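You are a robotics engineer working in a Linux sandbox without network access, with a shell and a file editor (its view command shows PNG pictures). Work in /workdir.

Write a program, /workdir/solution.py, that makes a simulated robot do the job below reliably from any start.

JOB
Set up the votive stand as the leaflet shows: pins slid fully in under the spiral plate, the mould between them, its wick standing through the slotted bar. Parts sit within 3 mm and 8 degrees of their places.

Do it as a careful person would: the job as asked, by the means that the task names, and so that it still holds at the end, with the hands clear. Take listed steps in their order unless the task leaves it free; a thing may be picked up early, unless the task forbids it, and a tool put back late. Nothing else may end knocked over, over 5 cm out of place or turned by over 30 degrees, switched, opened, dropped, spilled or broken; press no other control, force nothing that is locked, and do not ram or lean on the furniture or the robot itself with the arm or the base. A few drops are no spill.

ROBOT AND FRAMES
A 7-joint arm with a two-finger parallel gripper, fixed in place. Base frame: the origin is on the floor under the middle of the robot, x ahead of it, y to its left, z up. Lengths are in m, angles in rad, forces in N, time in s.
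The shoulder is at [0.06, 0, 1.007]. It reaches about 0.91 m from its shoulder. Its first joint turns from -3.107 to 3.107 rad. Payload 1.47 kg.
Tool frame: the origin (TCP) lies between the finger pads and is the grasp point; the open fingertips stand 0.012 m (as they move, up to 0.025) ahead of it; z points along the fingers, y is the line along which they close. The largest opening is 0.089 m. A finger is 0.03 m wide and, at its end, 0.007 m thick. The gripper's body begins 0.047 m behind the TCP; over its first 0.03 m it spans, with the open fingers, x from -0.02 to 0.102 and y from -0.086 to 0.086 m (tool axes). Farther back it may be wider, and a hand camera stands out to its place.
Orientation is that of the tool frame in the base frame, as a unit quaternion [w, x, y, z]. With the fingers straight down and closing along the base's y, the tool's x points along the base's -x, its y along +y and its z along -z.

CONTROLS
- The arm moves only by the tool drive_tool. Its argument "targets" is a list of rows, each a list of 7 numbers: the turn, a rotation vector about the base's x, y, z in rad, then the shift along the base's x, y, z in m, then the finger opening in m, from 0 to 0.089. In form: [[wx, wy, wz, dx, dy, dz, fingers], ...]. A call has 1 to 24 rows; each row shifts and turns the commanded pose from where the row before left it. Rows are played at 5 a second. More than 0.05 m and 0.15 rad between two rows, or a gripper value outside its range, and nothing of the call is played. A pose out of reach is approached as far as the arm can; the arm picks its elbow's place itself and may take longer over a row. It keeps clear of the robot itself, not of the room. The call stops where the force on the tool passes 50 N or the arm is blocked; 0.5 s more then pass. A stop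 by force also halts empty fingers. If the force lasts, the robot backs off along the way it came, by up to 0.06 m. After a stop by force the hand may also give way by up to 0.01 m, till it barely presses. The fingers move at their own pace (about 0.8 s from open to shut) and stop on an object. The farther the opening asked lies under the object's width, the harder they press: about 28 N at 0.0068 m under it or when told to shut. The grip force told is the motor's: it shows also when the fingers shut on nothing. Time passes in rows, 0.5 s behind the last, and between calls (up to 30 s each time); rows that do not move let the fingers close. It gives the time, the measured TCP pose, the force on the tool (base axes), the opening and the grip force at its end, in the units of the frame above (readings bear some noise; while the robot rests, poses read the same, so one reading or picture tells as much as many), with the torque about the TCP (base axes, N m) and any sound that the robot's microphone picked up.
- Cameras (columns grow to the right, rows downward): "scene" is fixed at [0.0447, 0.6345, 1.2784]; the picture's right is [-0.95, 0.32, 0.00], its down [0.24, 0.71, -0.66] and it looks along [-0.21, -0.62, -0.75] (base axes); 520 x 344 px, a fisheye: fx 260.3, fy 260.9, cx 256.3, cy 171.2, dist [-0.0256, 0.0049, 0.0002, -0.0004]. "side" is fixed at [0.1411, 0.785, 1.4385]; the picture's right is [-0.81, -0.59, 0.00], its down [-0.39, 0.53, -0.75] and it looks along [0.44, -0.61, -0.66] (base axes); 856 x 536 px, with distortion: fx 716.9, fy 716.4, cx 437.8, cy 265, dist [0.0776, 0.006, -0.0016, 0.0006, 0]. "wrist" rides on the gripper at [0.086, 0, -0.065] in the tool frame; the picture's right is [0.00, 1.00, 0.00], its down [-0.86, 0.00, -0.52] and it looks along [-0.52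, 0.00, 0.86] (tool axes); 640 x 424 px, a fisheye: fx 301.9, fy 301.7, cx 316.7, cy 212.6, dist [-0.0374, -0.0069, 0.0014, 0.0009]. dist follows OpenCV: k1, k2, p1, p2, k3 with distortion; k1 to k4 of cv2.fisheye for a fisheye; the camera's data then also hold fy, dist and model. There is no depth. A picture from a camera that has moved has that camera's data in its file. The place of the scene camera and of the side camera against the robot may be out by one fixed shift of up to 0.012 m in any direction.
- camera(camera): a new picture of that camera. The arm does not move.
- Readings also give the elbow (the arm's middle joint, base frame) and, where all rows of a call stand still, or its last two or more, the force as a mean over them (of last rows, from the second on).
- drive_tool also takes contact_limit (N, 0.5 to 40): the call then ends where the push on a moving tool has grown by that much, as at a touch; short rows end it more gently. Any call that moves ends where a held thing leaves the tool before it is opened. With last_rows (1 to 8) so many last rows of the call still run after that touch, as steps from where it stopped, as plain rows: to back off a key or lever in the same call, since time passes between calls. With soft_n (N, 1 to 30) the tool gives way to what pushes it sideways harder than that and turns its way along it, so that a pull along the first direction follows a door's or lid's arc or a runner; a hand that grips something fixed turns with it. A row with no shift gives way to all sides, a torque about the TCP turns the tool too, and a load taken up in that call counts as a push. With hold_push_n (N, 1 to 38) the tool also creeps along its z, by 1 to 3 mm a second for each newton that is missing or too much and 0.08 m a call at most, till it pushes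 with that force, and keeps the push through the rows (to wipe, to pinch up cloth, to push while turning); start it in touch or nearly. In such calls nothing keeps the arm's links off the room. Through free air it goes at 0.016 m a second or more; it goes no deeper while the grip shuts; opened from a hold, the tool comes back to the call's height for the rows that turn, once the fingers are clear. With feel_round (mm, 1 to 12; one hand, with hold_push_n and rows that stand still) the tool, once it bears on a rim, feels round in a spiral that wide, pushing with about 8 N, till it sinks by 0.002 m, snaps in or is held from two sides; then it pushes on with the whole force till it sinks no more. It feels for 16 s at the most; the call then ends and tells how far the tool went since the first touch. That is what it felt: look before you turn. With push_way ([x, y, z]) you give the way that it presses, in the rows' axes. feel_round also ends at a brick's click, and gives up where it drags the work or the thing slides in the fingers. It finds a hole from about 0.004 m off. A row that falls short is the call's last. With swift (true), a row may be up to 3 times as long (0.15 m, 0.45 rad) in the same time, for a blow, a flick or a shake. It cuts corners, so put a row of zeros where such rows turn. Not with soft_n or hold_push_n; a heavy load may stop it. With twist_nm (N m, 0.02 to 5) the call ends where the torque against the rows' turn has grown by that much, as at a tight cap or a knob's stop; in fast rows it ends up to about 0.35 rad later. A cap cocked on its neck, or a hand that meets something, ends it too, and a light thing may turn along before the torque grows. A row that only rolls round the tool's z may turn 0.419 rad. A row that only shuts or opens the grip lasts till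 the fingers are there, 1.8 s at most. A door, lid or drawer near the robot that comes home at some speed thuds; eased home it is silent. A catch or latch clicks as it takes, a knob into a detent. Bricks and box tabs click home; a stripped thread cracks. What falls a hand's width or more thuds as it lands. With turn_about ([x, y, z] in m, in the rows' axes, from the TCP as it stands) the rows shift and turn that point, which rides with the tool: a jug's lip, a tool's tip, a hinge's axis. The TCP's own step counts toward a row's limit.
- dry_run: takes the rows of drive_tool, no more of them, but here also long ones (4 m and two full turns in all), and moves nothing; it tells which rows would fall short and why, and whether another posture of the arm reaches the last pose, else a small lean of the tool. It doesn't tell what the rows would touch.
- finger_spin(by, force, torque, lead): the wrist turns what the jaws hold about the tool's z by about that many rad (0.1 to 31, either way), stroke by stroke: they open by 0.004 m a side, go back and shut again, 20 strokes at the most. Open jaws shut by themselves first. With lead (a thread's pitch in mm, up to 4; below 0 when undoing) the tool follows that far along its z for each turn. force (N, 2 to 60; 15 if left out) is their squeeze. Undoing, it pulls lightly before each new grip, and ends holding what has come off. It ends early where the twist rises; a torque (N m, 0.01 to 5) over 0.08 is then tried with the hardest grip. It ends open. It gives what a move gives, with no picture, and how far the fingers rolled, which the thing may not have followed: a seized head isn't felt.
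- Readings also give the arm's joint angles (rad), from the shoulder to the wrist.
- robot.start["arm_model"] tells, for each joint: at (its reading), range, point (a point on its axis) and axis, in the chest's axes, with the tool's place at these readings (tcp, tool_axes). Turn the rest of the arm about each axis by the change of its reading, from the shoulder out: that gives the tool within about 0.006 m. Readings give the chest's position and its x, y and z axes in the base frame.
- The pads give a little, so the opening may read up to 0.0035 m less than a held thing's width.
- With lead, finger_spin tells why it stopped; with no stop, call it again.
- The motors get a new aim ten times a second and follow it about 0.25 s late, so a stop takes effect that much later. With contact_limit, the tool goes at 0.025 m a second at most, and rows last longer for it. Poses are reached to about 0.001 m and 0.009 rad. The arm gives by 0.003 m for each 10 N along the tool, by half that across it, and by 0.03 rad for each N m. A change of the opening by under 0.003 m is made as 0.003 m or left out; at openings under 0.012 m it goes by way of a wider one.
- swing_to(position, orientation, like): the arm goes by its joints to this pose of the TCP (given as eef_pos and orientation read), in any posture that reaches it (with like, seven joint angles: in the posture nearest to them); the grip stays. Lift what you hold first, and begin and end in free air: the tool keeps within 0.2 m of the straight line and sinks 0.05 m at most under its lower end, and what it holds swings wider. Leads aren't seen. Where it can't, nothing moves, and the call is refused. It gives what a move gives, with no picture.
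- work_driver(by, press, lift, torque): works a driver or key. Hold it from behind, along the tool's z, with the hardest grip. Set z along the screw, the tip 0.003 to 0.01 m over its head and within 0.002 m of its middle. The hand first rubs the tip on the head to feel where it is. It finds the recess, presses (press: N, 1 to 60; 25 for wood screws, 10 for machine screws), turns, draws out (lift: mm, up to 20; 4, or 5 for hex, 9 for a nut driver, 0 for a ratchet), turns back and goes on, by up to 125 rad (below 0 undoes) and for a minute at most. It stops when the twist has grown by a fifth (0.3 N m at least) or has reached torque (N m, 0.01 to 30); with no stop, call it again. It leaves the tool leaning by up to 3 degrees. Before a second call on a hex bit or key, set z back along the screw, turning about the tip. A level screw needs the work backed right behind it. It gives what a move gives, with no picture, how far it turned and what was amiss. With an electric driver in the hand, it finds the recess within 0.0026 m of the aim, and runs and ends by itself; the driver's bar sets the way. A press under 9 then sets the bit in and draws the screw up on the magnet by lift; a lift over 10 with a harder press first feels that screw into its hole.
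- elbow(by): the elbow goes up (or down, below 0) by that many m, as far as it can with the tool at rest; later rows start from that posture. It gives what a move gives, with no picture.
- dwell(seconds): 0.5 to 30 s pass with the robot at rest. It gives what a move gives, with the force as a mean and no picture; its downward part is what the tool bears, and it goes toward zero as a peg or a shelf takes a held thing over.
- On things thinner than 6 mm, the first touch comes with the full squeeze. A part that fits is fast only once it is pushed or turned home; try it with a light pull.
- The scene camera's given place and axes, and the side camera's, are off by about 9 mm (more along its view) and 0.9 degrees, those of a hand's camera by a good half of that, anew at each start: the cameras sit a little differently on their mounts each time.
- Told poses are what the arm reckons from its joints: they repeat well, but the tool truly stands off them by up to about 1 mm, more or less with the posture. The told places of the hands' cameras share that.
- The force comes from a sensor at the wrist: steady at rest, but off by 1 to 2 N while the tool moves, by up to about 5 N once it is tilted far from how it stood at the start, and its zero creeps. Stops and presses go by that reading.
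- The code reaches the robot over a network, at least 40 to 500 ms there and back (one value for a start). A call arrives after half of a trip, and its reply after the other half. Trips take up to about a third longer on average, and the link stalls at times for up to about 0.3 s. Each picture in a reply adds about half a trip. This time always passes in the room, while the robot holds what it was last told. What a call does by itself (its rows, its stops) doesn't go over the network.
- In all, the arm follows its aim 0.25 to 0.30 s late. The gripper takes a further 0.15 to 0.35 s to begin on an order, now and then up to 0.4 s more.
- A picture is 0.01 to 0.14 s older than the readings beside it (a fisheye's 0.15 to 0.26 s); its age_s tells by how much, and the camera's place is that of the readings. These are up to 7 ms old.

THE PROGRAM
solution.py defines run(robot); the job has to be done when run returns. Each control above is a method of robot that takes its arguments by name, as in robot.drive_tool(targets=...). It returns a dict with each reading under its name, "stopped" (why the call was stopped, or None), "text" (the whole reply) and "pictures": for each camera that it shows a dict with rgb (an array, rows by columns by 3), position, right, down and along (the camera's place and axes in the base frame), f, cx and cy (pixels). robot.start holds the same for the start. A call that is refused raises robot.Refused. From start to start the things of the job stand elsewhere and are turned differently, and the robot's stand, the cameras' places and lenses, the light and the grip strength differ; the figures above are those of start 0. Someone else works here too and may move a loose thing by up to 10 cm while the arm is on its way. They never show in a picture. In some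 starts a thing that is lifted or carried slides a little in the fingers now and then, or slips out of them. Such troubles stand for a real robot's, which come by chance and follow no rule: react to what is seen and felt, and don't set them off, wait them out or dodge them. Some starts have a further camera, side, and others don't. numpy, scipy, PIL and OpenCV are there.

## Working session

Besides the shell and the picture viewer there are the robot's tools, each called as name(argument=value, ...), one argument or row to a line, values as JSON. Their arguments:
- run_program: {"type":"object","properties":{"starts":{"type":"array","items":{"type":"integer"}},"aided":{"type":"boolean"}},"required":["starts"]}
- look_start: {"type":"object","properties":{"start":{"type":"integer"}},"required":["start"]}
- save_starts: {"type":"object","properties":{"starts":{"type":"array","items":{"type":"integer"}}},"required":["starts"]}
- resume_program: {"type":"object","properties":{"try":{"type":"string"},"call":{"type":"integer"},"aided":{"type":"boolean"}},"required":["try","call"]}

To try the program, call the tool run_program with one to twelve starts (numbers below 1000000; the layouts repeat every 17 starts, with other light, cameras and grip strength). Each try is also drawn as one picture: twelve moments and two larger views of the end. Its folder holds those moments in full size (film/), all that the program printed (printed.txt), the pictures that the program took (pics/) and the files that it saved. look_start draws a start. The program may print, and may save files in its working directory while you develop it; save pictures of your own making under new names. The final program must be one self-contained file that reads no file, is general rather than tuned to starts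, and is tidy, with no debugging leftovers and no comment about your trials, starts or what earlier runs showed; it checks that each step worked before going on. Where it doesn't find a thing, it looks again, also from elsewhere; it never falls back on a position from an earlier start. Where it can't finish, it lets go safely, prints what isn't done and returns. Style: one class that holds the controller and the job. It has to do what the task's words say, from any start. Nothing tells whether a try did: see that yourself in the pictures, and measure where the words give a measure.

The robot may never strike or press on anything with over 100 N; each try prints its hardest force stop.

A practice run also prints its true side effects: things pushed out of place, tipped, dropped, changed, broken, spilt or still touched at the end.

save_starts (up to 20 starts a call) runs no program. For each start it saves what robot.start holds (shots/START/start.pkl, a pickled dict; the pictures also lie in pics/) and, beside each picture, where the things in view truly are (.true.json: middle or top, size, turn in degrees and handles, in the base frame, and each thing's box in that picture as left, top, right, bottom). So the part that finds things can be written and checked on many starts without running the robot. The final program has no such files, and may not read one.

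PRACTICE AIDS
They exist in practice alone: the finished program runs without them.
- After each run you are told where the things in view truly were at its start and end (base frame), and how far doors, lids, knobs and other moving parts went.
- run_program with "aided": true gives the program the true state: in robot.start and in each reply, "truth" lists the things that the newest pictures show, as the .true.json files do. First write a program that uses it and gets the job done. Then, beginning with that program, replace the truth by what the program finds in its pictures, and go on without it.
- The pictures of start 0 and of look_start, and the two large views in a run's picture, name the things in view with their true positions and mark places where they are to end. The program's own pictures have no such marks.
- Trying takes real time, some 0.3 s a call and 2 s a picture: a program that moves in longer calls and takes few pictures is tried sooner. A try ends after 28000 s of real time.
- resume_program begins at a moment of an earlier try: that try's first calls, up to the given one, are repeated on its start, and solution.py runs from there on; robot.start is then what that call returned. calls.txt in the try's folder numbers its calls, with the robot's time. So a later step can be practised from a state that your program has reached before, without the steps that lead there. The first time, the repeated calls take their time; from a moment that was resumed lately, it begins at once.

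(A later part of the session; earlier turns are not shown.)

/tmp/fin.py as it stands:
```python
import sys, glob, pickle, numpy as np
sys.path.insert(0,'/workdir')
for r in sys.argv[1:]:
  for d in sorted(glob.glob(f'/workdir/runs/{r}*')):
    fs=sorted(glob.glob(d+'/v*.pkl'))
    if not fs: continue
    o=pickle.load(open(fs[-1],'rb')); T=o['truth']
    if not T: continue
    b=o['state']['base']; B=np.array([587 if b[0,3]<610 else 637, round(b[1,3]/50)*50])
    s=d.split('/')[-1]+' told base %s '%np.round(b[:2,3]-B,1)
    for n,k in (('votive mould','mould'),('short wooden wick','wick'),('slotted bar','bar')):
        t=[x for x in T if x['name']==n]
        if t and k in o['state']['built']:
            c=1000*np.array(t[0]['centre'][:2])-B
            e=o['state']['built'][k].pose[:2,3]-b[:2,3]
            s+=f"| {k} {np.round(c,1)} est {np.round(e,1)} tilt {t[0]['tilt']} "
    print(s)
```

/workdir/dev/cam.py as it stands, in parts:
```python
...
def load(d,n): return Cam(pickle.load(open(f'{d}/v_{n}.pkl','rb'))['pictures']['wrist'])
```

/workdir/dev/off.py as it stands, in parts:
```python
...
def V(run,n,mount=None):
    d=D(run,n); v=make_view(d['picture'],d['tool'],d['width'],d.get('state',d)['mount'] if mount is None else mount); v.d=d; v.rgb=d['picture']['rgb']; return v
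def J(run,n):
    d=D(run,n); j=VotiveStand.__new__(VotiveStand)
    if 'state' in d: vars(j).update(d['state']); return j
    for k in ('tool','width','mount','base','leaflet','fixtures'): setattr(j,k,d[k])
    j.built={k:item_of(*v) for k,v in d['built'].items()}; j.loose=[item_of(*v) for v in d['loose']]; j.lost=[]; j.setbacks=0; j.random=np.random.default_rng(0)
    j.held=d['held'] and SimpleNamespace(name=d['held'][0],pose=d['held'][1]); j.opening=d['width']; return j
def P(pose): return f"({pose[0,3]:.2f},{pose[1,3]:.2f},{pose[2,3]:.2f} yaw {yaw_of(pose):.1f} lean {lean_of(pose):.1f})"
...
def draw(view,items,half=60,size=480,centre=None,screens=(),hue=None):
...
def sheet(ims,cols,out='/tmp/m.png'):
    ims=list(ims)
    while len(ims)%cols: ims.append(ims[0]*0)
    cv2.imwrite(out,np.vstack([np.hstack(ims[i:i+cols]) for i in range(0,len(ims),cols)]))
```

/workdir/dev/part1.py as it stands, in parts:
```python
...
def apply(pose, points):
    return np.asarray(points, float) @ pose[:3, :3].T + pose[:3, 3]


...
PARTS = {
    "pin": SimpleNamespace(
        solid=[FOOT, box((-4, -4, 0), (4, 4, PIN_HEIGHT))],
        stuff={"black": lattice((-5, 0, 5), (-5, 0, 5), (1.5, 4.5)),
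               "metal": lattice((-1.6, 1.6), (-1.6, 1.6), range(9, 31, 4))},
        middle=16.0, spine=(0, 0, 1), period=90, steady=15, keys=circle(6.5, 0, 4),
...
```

```bash
cd /workdir; cat dev/log.sh; python3 /tmp/fin.py 024; for s in 20 26 28; do echo == $s; grep -n -A32 "TAKE mould" runs/024_start$s/printed.txt | cut -c1-210 | head -48; done
```

```text
#!/bin/sh
# log.sh dir from to : compact log between two robot times
awk -v a=$2 -v b=$3 '{t=substr($0,2,6)+0} /^\[/ && t>=a && t<=b {if(/   refine/){c++; if(c>1) next} else c=0; if(/ look / && !L) {l=$0; next}; if(l&&0){print l; l=""}; print}' L=$4 /workdir/runs/$1/printed.txt | sed 's/  */ /g' | cut -c1-${5:-190}
024_start17 told base [-0.5  0.4] | mould [0. 0.] est [-0.4 -0.2] tilt 0 | wick [0. 1.] est [-0.8  0.2] tilt 0 | bar [0. 0.] est [0. 0.] tilt 0 
024_start18 told base [-0.3  0.5] | mould [-1.  1.] est [-1.5  0.1] tilt 0 | wick [-1.  0.] est [-0.7  0. ] tilt 0 | bar [0. 0.] est [0. 0.] tilt 0 
024_start19 told base [0.3 0. ] | mould [0. 1.] est [0.3 0. ] tilt 0 | wick [0. 0.] est [0.6 0.4] tilt 0 | bar [0. 0.] est [0. 0.] tilt 0 
024_start20 told base [ 0.3 -1.2] | wick [-1.  0.] est [-0.2 -0.5] tilt 0 | bar [ 0. -1.] est [-0.3 -0.7] tilt 0 
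024_start21 told base [-0.2 -0.1] | mould [0. 0.] est [-0.2 -0.6] tilt 0 | wick [0. 1.] est [0.6 0. ] tilt 0 | bar [0. 0.] est [0. 0.] tilt 0 
024_start22 told base [-0.4 -0. ] | mould [-1. -1.] est [-0.7 -1.1] tilt 0 | wick [ 0. -1.] est [-0.2 -1.1] tilt 0 | bar [0. 0.] est [0. 0.] tilt 0 
024_start23 told base [0.2 0.5] | mould [-1.  0.] est [-0.2 -0.8] tilt 0 | wick [0. 0.] est [ 0.  -0.4] tilt 0 | bar [0. 0.] est [0. 0.] tilt 0 
024_start24 told base [ 0.3 -0.7] | mould [1. 0.] est [ 0.9 -0.7] tilt 0 | wick [0. 0.] est [ 0.5 -0.7] tilt 0 | bar [0. 0.] est [0. 0.] tilt 0 
024_start25 told base [0.4 0.6] | mould [-1.  0.] est [-0.9 -0.5] tilt 0 | wick [0. 1.] est [-0.6  0.5] tilt 0 | bar [ 0. -1.] est [0. 0.] tilt 0 
024_start26 told base [0.4 0.3] | mould [2. 0.] est [ 1.9 -0. ] tilt 0 | wick [1. 0.] est [ 1.8 -0.3] tilt 0 | bar [0. 0.] est [0. 0.] tilt 0 
024_start27 told base [0.2 1. ] | mould [0. 0.] est [ 0.5 -0. ] tilt 0 | wick [1. 1.] est [1.  0.7] tilt 0 | bar [0. 0.] est [0. 0.] tilt 0 
024_start28 told base [-0.5  0.2] | mould [-2.  0.] est [-1.4 -0.8] tilt 0 | wick [ 0. -1.] est [-0.1 -1.2] tilt 0 | bar [0. 0.] est [0. 0.] tilt 0 
== 20
189:[ 472.3|270] TAKE mould (720.3,423.2,719.5 y60.3 l0.0)  tool (716.9,419.8,773.8 h45.3 p20.0 r0.0)
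190-[ 476.7|271] set_fingers 70.0 -> 69.9 force 0.1 F [-0.1, -0.6, -0.3] 
191-[ 481.7|274] look 58 (716.4,419.6,823.6 h45.0 p20.1 r-0.3) w 69.9 J [0.3, 1.1, 0.5, 0.9, -0.4, 0.8, -0.1]
192-[ 481.7|274]    refine mould [58] (720.3,423.2,719.5 y60.3 l0.0) -> (720.7,423.5,719.5 y60.3 l0.0) support 0.99
193-[ 484.7|277] look 59 (716.7,419.7,799.8 h45.7 p20.0 r0.3) w 69.9 J [0.3, 1.2, 0.4, 0.9, -0.4, 0.8, -0.1]
194-[ 484.7|277]    refine mould [59] (720.7,423.5,719.5 y60.3 l0.0) -> (721.0,424.0,719.5 y60.3 l0.0) support 0.99
195-[ 488.1|280] settle miss [-0.21 -0.    0.97] turn [ 0.08 -0.67 -0.17] 
196-[ 490.6|281] drive {'contact_limit': 4} -> (717.2,421.2,773.3 h45.1 p20.4 r0.5) miss [ 0.1  0.7 -0.5]  F [0.0, 0.2, 0.3] w 69.9  
197-[ 492.9|282] set_fingers 46.0 -> 49.6 force 10.5 F [-0.5, 0.0, 2.5] 
198-[ 495.4|285] look 60 (717.7,420.4,782.4 h45.1 p20.5 r0.5) w 49.6 J [0.3, 1.2, 0.4, 0.9, -0.4, 0.8, -0.1]
199-[ 495.4|285]    refine held mould [60] (721.3,423.3,727.7 y60.4 l0.5) -> (721.4,423.4,727.1 y60.4 l0.7) support 0.97
200-[ 502.1|288] look 61 (582.5,246.0,820.4 h44.5 p21.0 r0.4) w 49.6 J [-0.2, 0.5, 0.6, 2.1, -0.4, 0.3, -0.1]
201-[ 502.1|288]    refine held mould [61] (586.5,249.4,765.1 y59.8 l0.4) -> (586.2,249.1,760.9 y59.8 l0.4) support 0.96
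202-[ 502.1|288]    refine plate [61] (587.3,249.5,729.2 y-91.6 l0.2) -> (587.0,249.4,729.2 y-91.3 l0.2) support 0.94
203-[ 506.8|292] settle miss [-0.28 -0.24 -0.08] turn [0.09 0.04 0.55] 
204-[ 513.7|294] drive {'contact_limit': 3.0} -> (582.3,244.3,795.3 h45.3 p21.3 r0.0) miss [-0.8 -0.4  8.3] stopped in row 3: F [0.1, -0.4, 0.8] w 49.6  
205-[ 513.7|294] feel_in True over 0.32 
206-[ 515.3|295] set_fingers 70.0 -> 70.3 force 0.1 F [0.0, -0.3, 0.0] 
207-[ 517.1|296] fit mould 
208-[ 522.9|299] look 62 (573.4,259.2,851.6 h139.9 p-0.0 r-0.1) w 70.3 J [-0.3, 0.7, 1.0, 1.7, -0.7, 1.1, -1.6]
209-[ 529.6|302] look 63 (603.4,256.7,851.6 h25.9 p0.1 r0.2) w 70.3 J [-0.0, 0.6, 0.6, 1.6, -0.4, 1.0, 0.2]
210-[ 536.4|305] look 64 (587.0,231.1,851.2 h-89.8 p0.0 r-0.2) w 70.3 J [0.2, 0.5, 0.2, 1.8, -0.1, 0.9, 2.1]
211-[ 536.4|305]    refine plate [62, 63, 64] (587.3,248.8,729.5 y-90.2 l0.0) -> (586.6,249.0,728.8 y-91.4 l0.2) support 0.82
212-[ 536.4|305]    refine mould [62, 63, 64] (587.3,248.8,735.5 y-90.2 l0.0) -> (585.4,247.3,735.1 y-90.2 l0.4) support 0.81
213-[ 536.4|305] inspect first pin:0.24 second pin:0.08 third pin:0.39 fourth pin:0.34 plate:0.35 mould:0.94 
214-[ 543.0|308] look 65 (496.1,179.0,973.1 h-0.2 p20.0 r-0.0) w 70.3 J [0.1, -0.2, 0.3, 2.4, -0.1, 0.7, 0.5]
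215-[ 547.6|311] look 66 (496.4,399.1,973.4 h0.1 p20.0 r0.1) w 70.3 J [0.4, 0.3, 0.5, 1.8, -0.5, 0.9, 1.1]
216-[ 547.6|311] survey bar(671.2,12.9,731.5 y90.0 l0.0) wick(671.2,123.8,723.5 y92.2 l0.0) (cpu 1.7)
217-[ 547.6|311] plan_fitting wick place (587.2,244.7,825.7 h89.8 p15.0 r0.0) 
218-[ 547.6|311] TAKE wick (671.2,123.8,723.5 y92.2 l0.0)  tool (671.4,119.7,807.7 h92.2 p15.0 r0.0)
219-[ 551.7|312] set_fingers 24.0 -> 23.9 force 0.1 F [-0.1, -0.2, 0.3] 
220-[ 556.8|315] look 67 (685.3,114.7,869.2 h-33.6 p-0.1 r-0.1) w 23.9 J [-0.1, 0.7, 0.4, 1.4, -0.3, 1.1, 0.9]
221-[ 562.5|318] look 68 (681.2,138.2,869.9 h56.6 p0.0 r0.0) w 23.9 J [-0.2, 0.8, 0.6, 1.4, -0.5, 1.2, -0.5]
== 26
184:[ 398.0|248] TAKE mould (818.1,350.4,718.8 y71.6 l0.0)  tool (810.5,343.7,771.8 h41.6 p40.0 r0.0)
185-[ 401.1|249] set_fingers 70.0 -> 69.6 force 0.0 F [-0.2, -0.6, 0.2] 
186-[ 405.9|252] look 58 (810.5,343.4,824.4 h41.4 p39.9 r-0.1) w 69.6 J [0.1, 1.2, 0.6, 1.0, -0.5, 0.4, -0.2]
187-[ 405.9|252]    refine mould [58] (817.1,350.4,718.8 y71.6 l0.0) -> (817.6,350.2,718.8 y71.6 l0.0) support 1.00
188-[ 408.1|255] look 59 (810.1,344.0,800.6 h41.4 p39.9 r-0.1) w 69.6 J [0.1, 1.3, 0.6, 1.0, -0.5, 0.4, -0.2]
189-[ 408.1|255]    refine mould [59] (817.6,350.2,718.8 y71.6 l0.0) -> (817.7,350.2,718.8 y71.6 l0.0) support 1.00
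190-[ 409.1|256] settle miss [ 0.25 -0.29  0.27] turn [0.6  0.25 0.47] 
191-[ 411.4|257] drive {'contact_limit': 4} -> (810.0,343.0,771.7 h41.5 p40.2 r-0.6) miss [-0.5  0.1 -0.1]  F [0.1, -0.7, 0.2] w 69.6  
192-[ 413.6|258] set_fingers 46.0 -> 49.2 force 13.8 F [-0.6, 1.4, 2.8] 
193-[ 415.8|261] look 60 (810.3,342.8,780.1 h41.5 p40.3 r-0.6) w 49.2 J [0.1, 1.3, 0.6, 1.0, -0.5, 0.3, -0.2]
194-[ 415.8|261]    refine held mould [60] (817.9,350.3,726.3 y71.5 l0.6) -> (817.5,350.1,725.7 y71.5 l0.6) support 0.95
195-[ 422.4|264] look 61 (630.0,192.2,819.6 h45.9 p40.6 r0.1) w 49.2 J [-0.6, 0.7, 0.8, 2.2, -0.7, -0.1, -0.1]
196-[ 422.4|264]    refine held mould [61] (637.4,199.7,765.2 y75.2 l0.2) -> (637.1,199.5,765.6 y75.2 l0.7) support 0.87
197-[ 422.4|264]    refine plate [61] (637.8,200.0,728.6 y-91.2 l0.1) -> (637.6,200.1,728.6 y-91.3 l0.1) support 1.00
198-[ 424.3|266] drive {'contact_limit': 4} -> (629.8,192.6,812.7 h45.0 p41.3 r-0.2) miss [-0.2  0.5  0.2]  F [-0.1, -0.6, -0.4] w 49.2  
199-[ 424.3|266] settle miss [ 0.01  0.15 -0.02] turn [ 0.12  0.07 -0.28] 
200-[ 430.0|267] drive {'contact_limit': 3.0} -> (630.8,192.5,789.2 h45.0 p41.3 r-0.2) miss [ 1.  -0.1  8.5] stopped in row 24 F [0.1, -0.4, 0.5] w 49.2  
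201-[ 430.0|267] feel_in True over 0.48 
202-[ 431.4|268] set_fingers 70.0 -> 69.6 force 0.1 F [0.0, -0.6, 0.2] 
203-[ 433.0|269] fit mould 
204-[ 444.7|274] look 62 (635.6,182.6,850.3 h-95.9 p-0.0 r0.0) w 69.6 J [0.2, 0.6, 0.1, 1.6, -0.1, 1.0, 2.0]
205-[ 450.7|277] look 63 (653.7,206.4,850.9 h19.1 p0.2 r0.2) w 69.6 J [-0.0, 0.7, 0.5, 1.5, -0.3, 1.1, 0.2]
206-[ 456.8|280] look 64 (625.7,211.8,851.1 h134.5 p-0.2 r-0.2) w 69.6 J [-0.3, 0.8, 0.9, 1.6, -0.6, 1.1, -1.6]
207-[ 456.8|280]    refine plate [62, 63, 64] (637.4,200.3,728.8 y-90.0 l0.0) -> (637.8,200.1,728.3 y-91.1 l0.3) support 0.83
208-[ 456.8|280]    refine mould [62, 63, 64] (637.4,200.3,734.8 y-90.0 l0.0) -> (639.3,200.4,734.6 y-90.0 l0.0) support 0.88
209-[ 456.8|280] inspect first pin:0.28 second pin:0.13 third pin:0.23 fourth pin:0.11 plate:0.22 mould:0.76 
210-[ 464.6|284] look 65 (545.9,130.2,973.9 h0.2 p20.1 r-0.2) w 69.6 J [-0.3, -0.1, 0.5, 2.3, -0.0, 0.6, 0.3]
211-[ 468.6|287] look 66 (545.7,350.2,973.0 h-0.1 p20.3 r0.1) w 69.6 J [0.1, 0.3, 0.7, 1.8, -0.6, 0.9, 1.0]
212-[ 468.6|287] survey bar(723.3,-36.1,730.8 y90.2 l0.0) wick(722.8,75.2,722.8 y90.9 l0.0) (cpu 1.7)
213-[ 468.6|287] plan_fitting wick place (637.4,196.2,824.9 h90.0 p15.0 r0.0) 
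214-[ 468.6|287] TAKE wick (722.8,75.2,722.8 y90.9 l0.0)  tool (722.8,71.2,806.9 h90.9 p15.0 r0.0)
215-[ 472.3|288] set_fingers 24.0 -> 24.0 force 0.1 F [0.2, -0.4, 0.1] 
216-[ 477.0|291] look 67 (736.9,63.9,868.8 h-38.4 p-0.1 r0.0) w 24.0 J [-0.2, 0.9, 0.5, 1.1, -0.4, 1.3, 0.9]
== 28
185:[ 395.3|238] TAKE mould (661.9,408.1,718.5 y56.3 l0.0)  tool (660.1,406.5,773.1 h41.3 p10.0 r0.0)
186-[ 399.1|239] set_fingers 70.0 -> 69.6 force 0.0 F [0.2, 0.7, 0.0] 
187-[ 403.7|242] look 57 (659.4,406.8,821.8 h41.4 p9.8 r-0.2) w 69.6 J [0.2, 1.1, 0.7, 1.1, -0.7, 1.0, 0.1]
188-[ 403.7|242]    refine mould [57] (662.9,408.1,718.5 y56.3 l0.0) -> (662.5,408.1,718.5 y56.3 l0.0) support 0.96
189-[ 406.1|245] look 58 (660.4,406.9,797.8 h41.4 p10.2 r-0.1) w 69.6 J [0.2, 1.1, 0.7, 1.1, -0.7, 1.0, 0.2]
190-[ 406.1|245]    refine mould [58] (662.5,408.1,718.5 y56.3 l0.0) -> (662.4,407.9,718.5 y56.3 l0.0) support 0.91
191-[ 408.0|247] settle miss [0.11 0.25 0.22] turn [1.09 0.11 0.04] 
192-[ 410.1|248] drive {'contact_limit': 4} -> (660.7,406.1,773.2 h41.2 p10.6 r-0.9) miss [-0.1  0.   0.1]  F [0.4, 0.7, 0.0] w 69.6  
193-[ 411.8|249] set_fingers 46.0 -> 50.4 force 8.6 F [0.4, 0.6, 1.5] 
194-[ 413.9|252] look 59 (660.7,406.0,781.6 h41.2 p10.6 r-0.9) w 50.4 J [0.2, 1.1, 0.7, 1.1, -0.7, 1.0, 0.2]
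195-[ 413.9|252]    refine held mould [59] (662.0,408.3,726.2 y56.3 l0.9) -> (661.8,408.3,726.5 y56.3 l1.2) support 0.81
196-[ 419.6|255] look 60 (583.8,297.9,819.8 h30.1 p11.5 r-0.3) w 50.4 J [-0.2, 0.7, 0.8, 1.8, -0.7, 0.7, 0.4]
197-[ 419.6|255]    refine held mould [60] (586.4,299.8,764.8 y45.1 l0.4) -> (586.4,300.0,765.1 y45.1 l0.5) support 0.72
198-[ 419.6|255]    refine plate [60] (587.0,299.9,728.1 y-91.0 l0.1) -> (586.7,299.9,728.1 y-90.9 l0.1) support 0.97
199-[ 421.7|257] drive {'contact_limit': 4} -> (582.9,298.2,812.8 h30.1 p12.1 r-0.8) miss [ 0.3  0.7 -0.5]  F [0.2, 0.7, -1.0] w 50.4  
200-[ 422.5|258] settle miss [-0.1  -0.18 -0.53] turn [-0.64 -0.21  0.13] 
201-[ 429.0|260] drive {'contact_limit': 3.0} -> (582.5,297.9,790.0 h30.3 p12.1 r0.3) miss [-0.4 -0.3  8.8] stopped in row 2: F [0.2, 0.9, -0.8] w 50.4  
202-[ 429.0|260] feel_in True over 0.78 
203-[ 430.4|261] set_fingers 70.0 -> 70.0 force 0.1 F [0.1, 0.7, 0.0] 
204-[ 432.1|262] fit mould 
205-[ 438.0|265] look 61 (572.5,310.6,851.0 h144.5 p-0.2 r0.5) w 70.0 J [-0.3, 0.9, 1.1, 1.6, -0.8, 1.2, -1.5]
206-[ 444.3|268] look 62 (601.8,309.4,851.1 h29.9 p-0.0 r-0.4) w 70.0 J [-0.0, 0.8, 0.8, 1.5, -0.6, 1.1, 0.3]
207-[ 450.5|271] look 63 (587.5,281.9,850.9 h-85.4 p-0.1 r0.2) w 70.0 J [0.2, 0.6, 0.4, 1.6, -0.3, 1.0, 2.1]
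208-[ 450.5|271]    refine plate [61, 62, 63] (586.5,300.2,728.5 y-90.0 l0.0) -> (586.4,300.0,728.1 y-90.8 l0.1) support 0.84
209-[ 450.5|271]    refine mould [61, 62, 63] (586.5,300.2,734.5 y-90.0 l0.0) -> (585.1,299.6,734.0 y-90.0 l0.1) support 0.97
210-[ 450.5|271] inspect first pin:0.56 second pin:0.20 third pin:0.25 fourth pin:0.20 plate:0.15 mould:0.64 
211-[ 456.4|274] look 64 (495.4,230.4,973.0 h-0.0 p20.3 r-0.1) w 70.0 J [-0.1, -0.1, 0.6, 2.3, -0.1, 0.7, 0.6]
212-[ 460.4|277] look 65 (495.7,450.3,971.8 h-0.1 p19.9 r-0.0) w 70.0 J [0.3, 0.5, 0.7, 1.6, -0.7, 1.1, 1.2]
213-[ 460.4|277] survey bar(671.9,64.6,730.5 y90.3 l0.0) wick(671.5,175.3,722.5 y92.5 l0.0) (cpu 1.7)
214-[ 460.4|277] plan_fitting wick place (586.5,296.1,824.7 h90.0 p15.0 r0.0) 
215-[ 460.4|277] TAKE wick (671.5,175.3,722.5 y92.5 l0.0)  tool (671.7,171.3,806.7 h92.5 p15.0 r0.0)
216-[ 464.0|278] set_fingers 24.0 -> 23.4 force 0.1 F [0.2, 0.8, 0.2] 
217-[ 468.8|281] look 66 (686.6,166.8,869.1 h-28.8 p-0.1 r-0.1) w 23.4 J [-0.1, 0.8, 0.6, 1.3, -0.4, 1.2, 1.0]
```

```bash
cd /workdir; n=$(grep -n "does not go" runs/024_start19/printed.txt | head -1 | cut -d: -f1); sed -n "$((n-48)),$((n+40))p" runs/024_start19/printed.txt | sed 's/  */ /g' | cut -c1-200
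```

```text
[ 86.5|57] settle miss [-0.07 0.01 -0.42] turn [-0.15 -0.65 -0.02] 
[ 88.2|58] drive {'contact_limit': 2.5} -> (586.7,208.9,778.8 h90.6 p-0.5 r0.6) miss [-0.3 0.5 24.9] stopped in row 5: F [-0.1, 0.1, 0.4] w 8.0 
[ 90.2|61] look 16 (587.0,208.9,781.0 h90.6 p-0.5 r0.6) w 8.0 J [-0.4, 0.8, 0.9, 1.8, -0.8, 0.9, -0.7]
[ 90.2|61] refine pin [16] (587.4,215.3,741.8 y-90.0 l0.7) -> (587.3,215.2,741.0 y-87.2 l0.6) support 0.09
[ 90.2|61] refine pin [16] (587.4,215.3,738.8 y-90.0 l0.7) -> (587.5,215.2,736.6 y-85.7 l0.8) support 0.31
[ 90.2|61] refine pin [16] (587.4,215.3,735.8 y-90.0 l0.7) -> (587.5,214.9,736.3 y-85.9 l1.0) support 0.31
[ 90.2|61] refine pin [16] (587.4,215.3,732.8 y-90.0 l0.7) -> (587.5,214.9,733.2 y-88.5 l1.0) support 0.47
[ 90.2|61] refine pin [16] (587.4,215.3,729.8 y-90.0 l0.7) -> (587.6,215.1,729.7 y-90.7 l0.8) support 0.42
[ 90.2|61] refine pin [16] (587.4,215.3,726.8 y-90.0 l0.7) -> (587.5,215.7,724.4 y-90.0 l0.8) support 0.40
[ 92.4|63] drive {'contact_limit': 4} -> (587.9,207.9,778.9 h90.6 p-0.5 r0.2) miss [0.8 0.1 7.3] stopped in row 3: F [-0.2, -0.2, 0.3] w 8.0 
[ 94.2|65] settle miss [ 0.23 -0.05 0.04] turn [ 0.34 -0.64 -0.02] 
[ 96.0|66] drive {'contact_limit': 2.5} -> (587.8,207.8,778.6 h90.6 p-0.0 r0.6) miss [-0.1 -0.2 24.7] stopped in row 6: F [-0.5, 0.0, 0.7] w 8.0 
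[ 98.0|69] look 17 (587.7,207.7,780.4 h90.6 p-0.0 r0.6) w 8.0 J [-0.4, 0.8, 0.9, 1.8, -0.8, 0.9, -0.7]
[ 98.0|69] refine pin [17] (588.1,214.4,741.3 y-90.0 l0.7) -> (587.8,214.6,737.8 y-89.1 l0.8) support 0.22
[ 98.0|69] refine pin [17] (588.1,214.4,738.3 y-90.0 l0.7) -> (587.5,214.4,736.2 y-90.5 l0.6) support 0.40
[ 98.0|69] refine pin [17] (588.1,214.4,735.3 y-90.0 l0.7) -> (587.4,214.3,733.4 y-90.1 l0.4) support 0.50
[ 98.0|69] refine pin [17] (588.1,214.4,732.3 y-90.0 l0.7) -> (587.5,214.3,733.0 y-90.0 l0.4) support 0.58
[ 98.0|69] refine pin [17] (588.1,214.4,729.3 y-90.0 l0.7) -> (587.3,214.4,729.8 y-90.0 l0.5) support 0.54
[ 98.0|69] refine pin [17] (588.1,214.4,726.3 y-90.0 l0.7) -> (587.7,214.9,723.5 y-96.2 l1.1) support 0.22
[ 100.3|71] drive {'contact_limit': 4} -> (586.4,208.7,778.7 h90.6 p-0.5 r-0.0) miss [ 0.2 -0.4 6.8] stopped in row 3: F [-0.1, 0.1, 0.3] w 8.0 
[ 102.0|73] settle miss [-0.07 0.11 -0.12] turn [-0.15 -0.49 -0.11] 
[ 103.7|74] drive {'contact_limit': 2.5} -> (586.5,208.9,778.7 h90.6 p-0.5 r0.5) miss [ 0. 0.4 24.8] stopped in row 5: F [-0.2, -0.2, 0.4] w 8.0 
[ 105.7|77] look 18 (586.4,208.8,780.7 h90.6 p-0.5 r0.5) w 8.0 J [-0.4, 0.8, 0.9, 1.8, -0.8, 0.9, -0.7]
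[ 105.7|77] refine pin [18] (586.7,215.2,741.5 y-90.1 l0.5) -> (586.9,214.9,743.3 y-96.9 l0.8) support 0.15
[ 105.7|77] refine pin [18] (586.7,215.2,738.5 y-90.1 l0.5) -> (587.0,215.0,736.4 y-91.3 l0.7) support 0.40
[ 105.7|77] refine pin [18] (586.7,215.2,735.5 y-90.1 l0.5) -> (587.2,215.0,733.2 y-90.5 l0.8) support 0.57
[ 105.7|77] refine pin [18] (586.7,215.2,732.5 y-90.1 l0.5) -> (587.2,214.9,732.9 y-90.4 l0.9) support 0.55
[ 105.7|77] refine pin [18] (586.7,215.2,729.5 y-90.1 l0.5) -> (587.2,215.0,729.7 y-90.7 l0.8) support 0.54
[ 105.7|77] refine pin [18] (586.7,215.2,726.5 y-90.1 l0.5) -> (587.0,215.6,724.0 y-87.1 l0.7) support 0.33
[ 107.7|79] settle miss [-0.14 -0.38 -0.32] turn [-0.27 -0.29 -0.7 ] 
[ 109.0|80] drive {'contact_limit': 2.5} -> (588.0,208.3,778.5 h90.4 p-0.3 r-0.0) miss [ 0. 0.2 16.3] stopped in row 4: F [-0.1, 0.1, 0.5] w 8.0 
[ 111.0|83] look 19 (588.0,208.2,780.8 h90.4 p-0.4 r-0.1) w 8.0 J [-0.4, 0.8, 0.9, 1.8, -0.8, 1.0, -0.7]
[ 111.0|83] refine pin [19] (587.9,214.5,733.3 y-90.7 l0.3) -> (587.7,214.3,733.0 y-90.9 l0.5) support 0.42
[ 111.0|83] refine pin [19] (587.9,214.5,730.3 y-90.7 l0.3) -> (587.6,214.5,729.9 y-89.1 l0.4) support 0.39
[ 111.0|83] refine pin [19] (587.9,214.5,727.3 y-90.7 l0.3) -> (587.6,214.3,729.3 y-89.1 l0.6) support 0.36
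[ 111.0|83] refine pin [19] (587.9,214.5,724.3 y-90.7 l0.3) -> (587.8,214.8,723.1 y-94.5 l0.1) support 0.36
[ 111.0|83] refine pin [19] (587.9,214.5,721.3 y-90.7 l0.3) -> (587.8,214.6,722.8 y-94.7 l0.3) support 0.36
[ 111.0|83] refine pin [19] (587.9,214.5,718.3 y-90.7 l0.3) -> (587.8,215.1,715.0 y-90.1 l0.7) support 0.30
[ 114.0|86] settle miss [-0.03 0.43 0.1 ] turn [0.53 0.08 0.13] 
[ 115.5|87] drive {'contact_limit': 2.5} -> (586.9,208.2,778.5 h91.3 p0.6 r0.0) miss [ 0.3 0. 16.1] stopped in row 5: F [0.0, -0.1, 0.4] w 8.0 
[ 117.5|90] look 20 (586.7,208.0,780.5 h91.3 p0.6 r0.0) w 8.0 J [-0.4, 0.8, 0.9, 1.8, -0.8, 0.9, -0.7]
[ 117.5|90] refine pin [20] (586.5,215.0,732.8 y-90.0 l0.5) -> (587.2,214.8,732.6 y-91.0 l0.4) support 0.62
[ 117.5|90] refine pin [20] (586.5,215.0,729.8 y-90.0 l0.5) -> (587.2,215.1,729.5 y-90.7 l0.6) support 0.61
[ 117.5|90] refine pin [20] (586.5,215.0,726.8 y-90.0 l0.5) -> (587.2,215.2,727.3 y-89.8 l0.8) support 0.52
[ 117.5|90] refine pin [20] (586.5,215.0,723.8 y-90.0 l0.5) -> (586.9,215.3,721.8 y-92.7 l1.0) support 0.27
[ 117.5|90] refine pin [20] (586.5,215.0,720.8 y-90.0 l0.5) -> (586.7,215.2,719.8 y-89.1 l0.8) support 0.28
[ 117.5|90] refine pin [20] (586.5,215.0,717.8 y-90.0 l0.5) -> (586.4,215.6,714.2 y-89.6 l1.6) support 0.27
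[ 117.5|90] feel_in False over 9.83 
[ 117.5|90] !! the pin does not go into its place
Setback: the pin does not go into its place.
[ 122.8|92] drive {'contact_limit': 3} -> (558.7,124.1,769.0 h104.7 p-0.0 r-0.3) miss [ 0.1 0.2 11.2] stopped in row 8: F [-0.5, -0.1, 0.3] w 8.0 
[ 124.2|93] set_fingers 22.0 -> 22.0 force 0.0 F [-0.1, 0.0, 0.0] 
[ 125.9|94] set_down (557.6,130.2,721.0 y-77.6 l0.4) joints [-0.696, 0.672, 1.033, 2.011, -0.752, 0.901, -1.077] 
[ 127.0|95] set_fingers 22.0 -> 22.0 force 0.0 F [-0.2, 0.2, 0.0] 
[ 131.4|98] look 21 (541.6,137.7,841.7 h154.7 p-0.1 r0.1) w 22.0 J [-0.8, 0.7, 1.3, 2.0, -0.8, 1.0, -1.9]
[ 136.4|101] look 22 (559.8,147.7,842.2 h84.5 p0.2 r-0.0) w 22.0 J [-0.6, 0.6, 1.0, 2.0, -0.6, 0.9, -0.8]
[ 141.1|104] look 23 (574.6,134.9,841.9 h14.7 p-0.2 r0.1) w 22.0 J [-0.5, 0.5, 0.8, 1.9, -0.4, 0.9, 0.3]
[ 146.1|107] look 24 (567.5,115.6,842.1 h-55.3 p-0.1 r-0.2) w 22.0 J [-0.3, 0.4, 0.6, 2.0, -0.3, 0.8, 1.4]
[ 151.1|110] look 25 (547.3,117.2,842.3 h-125.4 p0.1 r0.1) w 22.0 J [-0.2, 0.3, 0.4, 2.1, -0.2, 0.8, 2.5]
[ 151.1|110] HUNT pin [21, 22, 23, 24, 25] [488.0, 60.0, 720.0] [628.0, 200.0, 780.0] -> (553.2,142.7,720.6 y25.9 l0.3) trust 0.94 err [ 0.1 -0.4 0.6] tilt 0 cpu 2
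[ 160.3|114] look 26 (496.5,180.0,973.1 h-0.2 p19.8 r-0.0) w 22.0 J [-0.2, -0.2, 0.6, 2.3, -0.0, 0.7, 0.4]
[ 164.3|117] look 27 (496.2,399.8,974.5 h0.3 p19.9 r0.2) w 22.0 J [0.1, 0.3, 0.9, 1.8, -0.6, 1.0, 1.2]
[ 164.3|117] survey pin(553.2,142.7,720.6 y25.9 l0.3) bar(672.6,6.9,731.7 y92.1 l0.0) wick(672.0,124.9,723.7 y91.3 l0.0) mould(704.7,435.1,719.7 y63.4 l0.0) plate(442.1,63.4,719.7 y70.6 l0.0) pin(508.
[ 164.3|117] plan_fitting first pin place (587.3,211.5,761.5 h90.0 p0.0 r0.0) 
[ 164.3|117] TAKE pin (553.2,142.7,720.6 y25.9 l0.3) stray tool (546.7,139.5,759.3 h25.9 p0.3 r-0.0)
[ 169.2|118] set_fingers 22.0 -> 22.0 force 0.0 F [-0.4, 0.1, -0.2] 
[ 174.1|121] look 28 (546.9,139.8,809.7 h25.8 p0.2 r0.2) w 22.0 J [-0.5, 0.5, 0.9, 2.1, -0.6, 0.8, 0.2]
[ 174.1|121] refine pin [28] (553.2,142.7,720.6 y25.9 l0.3) -> (553.4,142.8,720.3 y25.7 l0.3) support 1.00
[ 176.5|124] look 29 (546.2,139.9,785.7 h25.8 p0.5 r-0.3) w 22.0 J [-0.5, 0.6, 0.8, 2.1, -0.6, 0.8, 0.3]
[ 176.5|124] refine pin [29] (553.4,142.8,720.3 y25.7 l0.3) -> (553.4,142.5,720.5 y25.5 l0.3) support 1.00
[ 177.6|125] settle miss [ 0.37 -0.08 0.01] turn [ 0.28 0.16 -0.2 ] 
[ 179.9|126] drive {'contact_limit': 4} -> (547.9,138.9,759.5 h25.3 p-0.0 r-0.5) miss [ 0.3 -0.2 0.2] F [-0.3, -0.1, 0.1] w 22.0 
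[ 181.5|127] set_fingers 0.0 -> 8.0 force 28.3 F [-0.3, -0.1, 0.1] 
[ 183.7|130] look 30 (547.8,139.1,768.5 h25.3 p-0.0 r-0.5) w 8.0 J [-0.5, 0.6, 0.8, 2.1, -0.6, 0.7, 0.3]
[ 183.7|130] refine pin [30] (553.6,142.2,729.6 y25.5 l0.5) -> (553.4,141.9,729.6 y24.7 l0.5) support 1.00
[ 189.0|133] look 31 (586.9,207.8,774.4 h90.3 p0.2 r-0.2) w 8.0 J [-0.4, 0.9, 0.9, 1.8, -0.8, 1.0, -0.7]
[ 189.0|133] refine pin [31] (586.7,214.2,735.6 y89.8 l0.3) -> (587.0,214.0,735.4 y94.6 l0.6) support 0.86
[ 189.0|133] refine base [31] (587.3,250.0,719.7 y-90.0 l0.0) -> (587.6,250.5,719.7 y-90.0 l0.0) support 0.96
[ 190.3|134] settle miss [-0.14 -0.07 0.15] turn [-0.61 0.11 0.04] 
[ 193.3|135] drive {'contact_limit': 2.5} -> (586.9,208.9,762.1 h85.8 p0.2 r-0.2) miss [0.1 0.1 8.3] stopped in row 12 F [-0.7, 0.0, 0.3] w 8.0 
[ 193.3|135] feel_in True over 0.35 
[ 196.2|136] drive {'contact_limit': 3} -> (586.8,211.7,762.0 h85.7 p0.1 r-0.2) miss [-0.1 -8.2 -0.1] stopped in row 11 F [-0.2, -1.2, -0.3] w 8.0 
[ 197.8|137] drive {'contact_limit': 3} -> (586.8,211.8,762.0 h85.7 p0.1 r-0.2) miss [-0. -6.9 0. ] stopped in row 5: F [0.1, -1.8, -0.3] w 8.0 
[ 199.3|138] set_fingers 22.0 -> 22.0 force 0.0 F [-0.1, -0.3, 0.0] 
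[ 201.0|139] fit first pin 
[ 205.4|142] look 32 (572.6,261.5,852.7 h140.2 p0.3 r-0.1) w 22.0 J [-0.4, 0.9, 1.2, 1.7, -0.8, 1.2, -1.5]
[ 211.6|145] look 33 (603.2,257.3,850.7 h25.3 p-0.2 r-0.2) w 22.0 J [-0.2, 0.7, 0.8, 1.6, -0.6, 1.1, 0.3]
[ 217.8|148] look 34 (586.7,232.8,852.2 h-89.4 p-0.1 r0.2) w 22.0 J [0.0, 0.5, 0.5, 1.7, -0.3, 1.0, 2.2]
[ 217.8|148] refine pin [32, 33, 34] (587.3,218.5,722.7 y-90.0 l0.0) -> (587.2,218.1,722.9 y-89.8 l0.0) support 0.80
```

```bash
cd /workdir; n=$(grep -n "TAKE pin" runs/024_start19/printed.txt | head -1 | cut -d: -f1); sed -n "$((n)),$((n+42))p" runs/024_start19/printed.txt | sed 's/  */ /g' | cut -c1-200; cat dev/off.py
```

```text
[ 56.3|35] TAKE pin (475.4,327.3,719.7 y-113.0 l0.0) tool (472.7,320.8,758.5 h67.0 p0.0 r0.0)
[ 60.9|36] set_fingers 22.0 -> 22.4 force 0.1 F [0.0, 0.3, 0.1] 
[ 66.1|39] look 12 (472.2,321.2,808.5 h66.7 p0.1 r0.1) w 22.4 J [-0.2, 0.6, 1.0, 2.0, -0.7, 0.9, -0.0]
[ 66.1|39] refine pin [12] (475.4,327.3,719.7 y-113.0 l0.0) -> (475.6,327.1,719.7 y-112.0 l0.0) support 1.00
[ 68.5|42] look 13 (473.2,319.7,785.3 h68.2 p0.2 r-0.0) w 22.4 J [-0.2, 0.7, 0.9, 2.0, -0.7, 0.9, -0.0]
[ 68.5|42] refine pin [13] (475.6,327.1,719.7 y-112.0 l0.0) -> (475.7,327.1,719.7 y-112.7 l0.0) support 1.00
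[ 69.5|43] settle miss [-0.06 -0.25 -1.01] turn [-0.48 0.51 -0.16] 
[ 71.6|44] drive {'contact_limit': 4} -> (473.5,321.1,759.0 h67.2 p-0.6 r-0.3) miss [0.3 0.5 0.5] F [-0.3, 0.2, 0.4] w 22.4 
[ 73.1|45] set_fingers 0.0 -> 8.0 force 28.1 F [-0.1, 0.1, 0.3] 
[ 75.3|48] look 14 (473.3,321.6,767.9 h67.2 p-0.6 r-0.3) w 8.0 J [-0.2, 0.7, 0.9, 2.0, -0.8, 0.8, 0.0]
[ 75.3|48] refine pin [14] (475.6,327.6,728.6 y-112.7 l0.3) -> (475.9,327.3,728.7 y-113.5 l0.4) support 1.00
[ 79.5|49] drive {} -> (588.2,206.8,778.7 h90.6 p-0.2 r-0.0) miss [ 1.1 -1.3 3.8] F [-3.0, -1.8, 7.9] w 8.0 
[ 80.6|51] look 15 (588.4,206.8,778.7 h90.6 p-0.1 r0.1) w 8.0 J [-0.4, 0.8, 0.9, 1.8, -0.8, 1.0, -0.7]
[ 80.6|51] refine pin [15] (588.4,213.4,739.5 y-90.0 l0.3) -> (588.0,213.6,735.7 y-92.0 l0.4) support 0.29
[ 80.6|51] refine pin [15] (588.4,213.4,736.5 y-90.0 l0.3) -> (587.7,213.3,734.7 y-93.0 l0.2) support 0.32
[ 80.6|51] refine pin [15] (588.4,213.4,733.5 y-90.0 l0.3) -> (587.8,213.2,734.5 y-92.9 l0.2) support 0.31
[ 80.6|51] refine pin [15] (588.4,213.4,730.5 y-90.0 l0.3) -> (587.5,213.0,730.8 y-91.8 l0.5) support 0.53
[ 80.6|51] refine pin [15] (588.4,213.4,727.5 y-90.0 l0.3) -> (587.5,213.4,726.2 y-91.2 l0.2) support 0.47
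[ 80.6|51] refine pin [15] (588.4,213.4,724.5 y-90.0 l0.3) -> (587.7,213.8,723.0 y-94.4 l0.7) support 0.28
[ 80.6|51] refine base [15] (587.3,250.0,719.7 y-90.0 l0.0) -> (587.4,250.3,719.7 y-90.0 l0.0) support 0.86
[ 83.0|53] drive {'contact_limit': 4} -> (587.6,207.7,778.6 h90.6 p-0.5 r-0.0) miss [-0.8 0.4 6.6] stopped in row 2: F [0.3, -0.6, 0.5] w 8.0 
[ 86.5|57] settle miss [-0.07 0.01 -0.42] turn [-0.15 -0.65 -0.02] 
[ 88.2|58] drive {'contact_limit': 2.5} -> (586.7,208.9,778.8 h90.6 p-0.5 r0.6) miss [-0.3 0.5 24.9] stopped in row 5: F [-0.1, 0.1, 0.4] w 8.0 
[ 90.2|61] look 16 (587.0,208.9,781.0 h90.6 p-0.5 r0.6) w 8.0 J [-0.4, 0.8, 0.9, 1.8, -0.8, 0.9, -0.7]
[ 90.2|61] refine pin [16] (587.4,215.3,741.8 y-90.0 l0.7) -> (587.3,215.2,741.0 y-87.2 l0.6) support 0.09
[ 90.2|61] refine pin [16] (587.4,215.3,738.8 y-90.0 l0.7) -> (587.5,215.2,736.6 y-85.7 l0.8) support 0.31
[ 90.2|61] refine pin [16] (587.4,215.3,735.8 y-90.0 l0.7) -> (587.5,214.9,736.3 y-85.9 l1.0) support 0.31
[ 90.2|61] refine pin [16] (587.4,215.3,732.8 y-90.0 l0.7) -> (587.5,214.9,733.2 y-88.5 l1.0) support 0.47
[ 90.2|61] refine pin [16] (587.4,215.3,729.8 y-90.0 l0.7) -> (587.6,215.1,729.7 y-90.7 l0.8) support 0.42
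[ 90.2|61] refine pin [16] (587.4,215.3,726.8 y-90.0 l0.7) -> (587.5,215.7,724.4 y-90.0 l0.8) support 0.40
[ 92.4|63] drive {'contact_limit': 4} -> (587.9,207.9,778.9 h90.6 p-0.5 r0.2) miss [0.8 0.1 7.3] stopped in row 3: F [-0.2, -0.2, 0.3] w 8.0 
[ 94.2|65] settle miss [ 0.23 -0.05 0.04] turn [ 0.34 -0.64 -0.02] 
[ 96.0|66] drive {'contact_limit': 2.5} -> (587.8,207.8,778.6 h90.6 p-0.0 r0.6) miss [-0.1 -0.2 24.7] stopped in row 6: F [-0.5, 0.0, 0.7] w 8.0 
[ 98.0|69] look 17 (587.7,207.7,780.4 h90.6 p-0.0 r0.6) w 8.0 J [-0.4, 0.8, 0.9, 1.8, -0.8, 0.9, -0.7]
[ 98.0|69] refine pin [17] (588.1,214.4,741.3 y-90.0 l0.7) -> (587.8,214.6,737.8 y-89.1 l0.8) support 0.22
[ 98.0|69] refine pin [17] (588.1,214.4,738.3 y-90.0 l0.7) -> (587.5,214.4,736.2 y-90.5 l0.6) support 0.40
[ 98.0|69] refine pin [17] (588.1,214.4,735.3 y-90.0 l0.7) -> (587.4,214.3,733.4 y-90.1 l0.4) support 0.50
[ 98.0|69] refine pin [17] (588.1,214.4,732.3 y-90.0 l0.7) -> (587.5,214.3,733.0 y-90.0 l0.4) support 0.58
[ 98.0|69] refine pin [17] (588.1,214.4,729.3 y-90.0 l0.7) -> (587.3,214.4,729.8 y-90.0 l0.5) support 0.54
[ 98.0|69] refine pin [17] (588.1,214.4,726.3 y-90.0 l0.7) -> (587.7,214.9,723.5 y-96.2 l1.1) support 0.22
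[ 100.3|71] drive {'contact_limit': 4} -> (586.4,208.7,778.7 h90.6 p-0.5 r-0.0) miss [ 0.2 -0.4 6.8] stopped in row 3: F [-0.1, 0.1, 0.3] w 8.0 
[ 102.0|73] settle miss [-0.07 0.11 -0.12] turn [-0.15 -0.49 -0.11] 
[ 103.7|74] drive {'contact_limit': 2.5} -> (586.5,208.9,778.7 h90.6 p-0.5 r0.5) miss [ 0. 0.4 24.8] stopped in row 5: F [-0.2, -0.2, 0.4] w 8.0 
"""offline helpers: load saved dev views"""
import sys,pickle,types,glob,numpy as np,cv2
_src=open('/workdir/dev/part1.py').read()+open('/workdir/dev/part2.py').read()
exec(_src,globals())
def R(run): return glob.glob(f'/workdir/runs/{run:03d}_*' if isinstance(run,int) else f'/workdir/runs/{run[0]:03d}_start{run[1]}')[0]
def D(run,n): return pickle.load(open(f'{R(run)}/v{n:03d}.pkl','rb'))
def V(run,n,mount=None):
    d=D(run,n); v=make_view(d['picture'],d['tool'],d['width'],d.get('state',d)['mount'] if mount is None else mount); v.d=d; v.rgb=d['picture']['rgb']; return v
def J(run,n):
    d=D(run,n); j=VotiveStand.__new__(VotiveStand)
    if 'state' in d: vars(j).update(d['state']); return j
    for k in ('tool','width','mount','base','leaflet','fixtures'): setattr(j,k,d[k])
    j.built={k:item_of(*v) for k,v in d['built'].items()}; j.loose=[item_of(*v) for v in d['loose']]; j.lost=[]; j.setbacks=0; j.random=np.random.default_rng(0)
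    j.held=d['held'] and SimpleNamespace(name=d['held'][0],pose=d['held'][1]); j.opening=d['width']; return j
def P(pose): return f"({pose[0,3]:.2f},{pose[1,3]:.2f},{pose[2,3]:.2f} yaw {yaw_of(pose):.1f} lean {lean_of(pose):.1f})"
def T(tool): return f"({tool[0,3]:.1f},{tool[1,3]:.1f},{tool[2,3]:.1f} h{yaw_of(tool):.1f} p{np.degrees(np.arcsin(tool[2,0])):.1f} r{np.degrees(np.arcsin(tool[2,1])):.1f})"
def draw(view,items,half=60,size=480,centre=None,screens=(),hue=None):
    c=project(view,items[0][1][:3,3][None])[0] if centre is None else np.array(centre,float)
    src=view.rgb if hue is None else np.dstack([np.clip(128+250*view.hues[hue],0,255).astype(np.uint8)]*3)
    k=size/(2*half); M=np.array([[k,0,size/2-k*c[0]],[0,k,size/2-k*c[1]]])
    im=cv2.warpAffine(np.ascontiguousarray(src[:,:,::-1]),M,(size,size),flags=cv2.INTER_CUBIC)
    for i,(name,pose) in enumerate(items):
        _,px,n=visible_outline(view,name,pose,screens)
        for p in px: cv2.circle(im,tuple(np.round(M@[*p,1]).astype(int).tolist()),1,[(0,255,0),(0,0,255),(255,0,255)][i%3],-1)
    return im
def sheet(ims,cols,out='/tmp/m.png'):
    ims=list(ims)
    while len(ims)%cols: ims.append(ims[0]*0)
    cv2.imwrite(out,np.vstack([np.hstack(ims[i:i+cols]) for i in range(0,len(ims),cols)]))
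```

```bash
cd /workdir; cat > /tmp/a.py <<'E'
exec(open('/workdir/dev/off.py').read())
ims=[]
for n in (14,15,18,20):
    v=V((24,19),n); j=J((24,19),n); p=j.tool@j.held.pose
    ims.append(draw(v,[('pin',p)],half=70,size=450))
    print(n,[ (t['name'],t['centre'],t.get('tilt'),t.get('yaw')) for t in v.d['truth'] or [] if t['name']=='sliding pin' and abs(t['centre'][0]-p[0,3]/1000)<.03 and abs(t['centre'][1]-p[1,3]/1000)<.03], P(p))
sheet(ims,4)
E
python3 /tmp/a.py
```

```text
14 [('sliding pin', [0.475, 0.328, 0.745], 0, -112.0)] (475.54,327.60,728.65 yaw -112.7 lean 0.0)
15 [('sliding pin', [0.588, 0.224, 0.746], 12, -77.0)] (588.72,213.45,739.55 yaw -90.0 lean 0.3)
18 [('sliding pin', [0.586, 0.226, 0.748], 9, -78.0)] (586.67,215.17,741.50 yaw -90.1 lean 0.5)
20 [('sliding pin', [0.586, 0.225, 0.748], 10, -77.0)] (586.32,214.98,732.84 yaw -90.0 lean 0.5)
```

View /tmp/m.png

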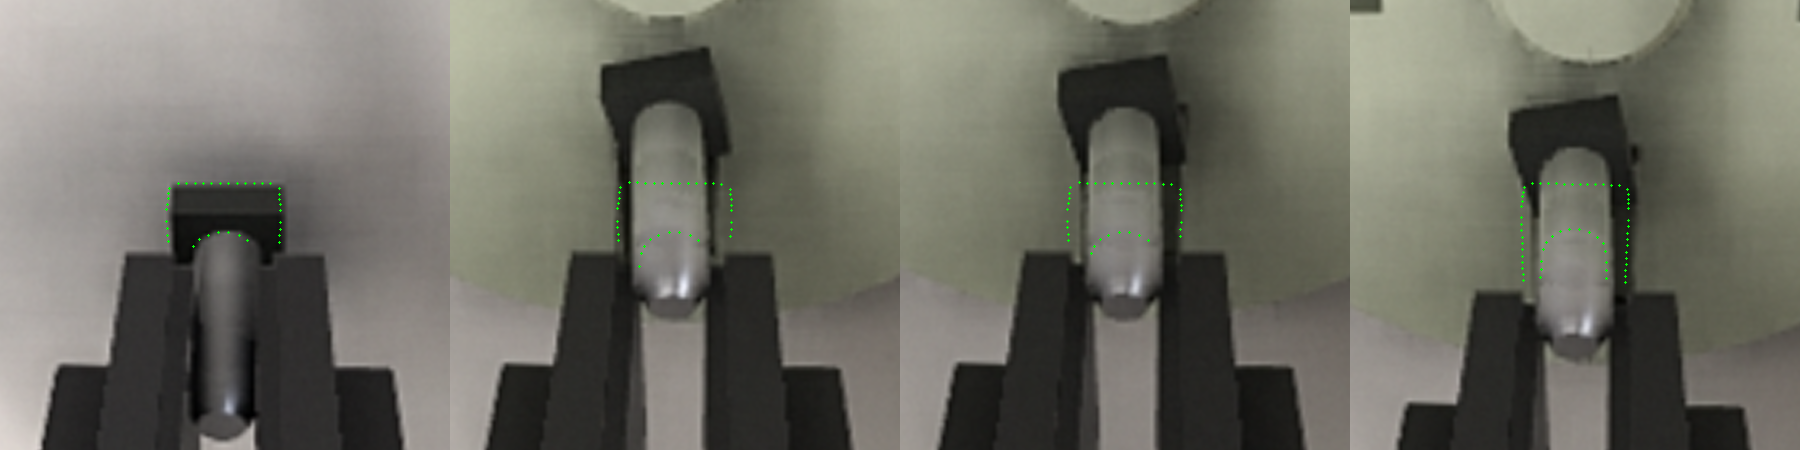

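```bash
cd /workdir; cat > /tmp/a.py <<'E'
exec(open('/workdir/dev/off.py').read())
TN={'pin': 'sliding pin', 'plate': 'spiral plate', 'mould': 'votive mould', 'wick': 'short wooden wick', 'bar': 'slotted bar'}
import collections
cnt=collections.Counter()
for r in sorted(glob.glob('/workdir/runs/01[6-9]_*')+glob.glob('/workdir/runs/02*')):
    prev=None
    for f in sorted(glob.glob(r+'/v*.pkl')):
        try: d=pickle.load(open(f,'rb'))
        except Exception as e: continue
        h=d.get('state',{}).get('held')
        if not h or not d['truth']: prev=None; continue
        c=apply(d['tool']@h.pose,[0,0,PARTS[h.name].middle])
        Ts=[t for t in d['truth'] if t['name']==TN[h.name]]
        if not Ts: continue
        t=min(Ts,key=lambda t:norm(1000*np.array(t['centre'])-c))
        loc=apply(inv(d['tool']),1000*np.array(t['centre']))
        if prev is None: cnt[h.name]+=1
        if prev is not None and norm(loc-prev[0])>2.5:
            print(r[-12:],f[-8:],h.name,'moved',np.round(d['tool'][:3,:3]@(loc-prev[0]),1),'tilt',prev[1],t['tilt'])
        prev=(loc,t['tilt'])
print(cnt)
E
python3 /tmp/a.py
```

```text
s/016_start5 v042.pkl pin moved [-0.5 20.9 -7.7] tilt 0 1
/022_start12 v051.pkl plate moved [ 2.5 -0.4 -0.2] tilt 0 0
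/023_start14 v064.pkl plate moved [-0.2  0.3 -4.4] tilt 0 4
/023_start15 v059.pkl plate moved [ 0.   0.5 -3.9] tilt 6 3
/024_start19 v015.pkl pin moved [ 0.4 10.4 -9.9] tilt 0 12
/024_start20 v061.pkl mould moved [ 0.  -0.8 -5.1] tilt 0 0
/024_start28 v072.pkl wick moved [ 0.4  0.2 -3.5] tilt 1 1
Counter({'pin': 202, 'bar': 60, 'plate': 55, 'wick': 52, 'mould': 48})
```

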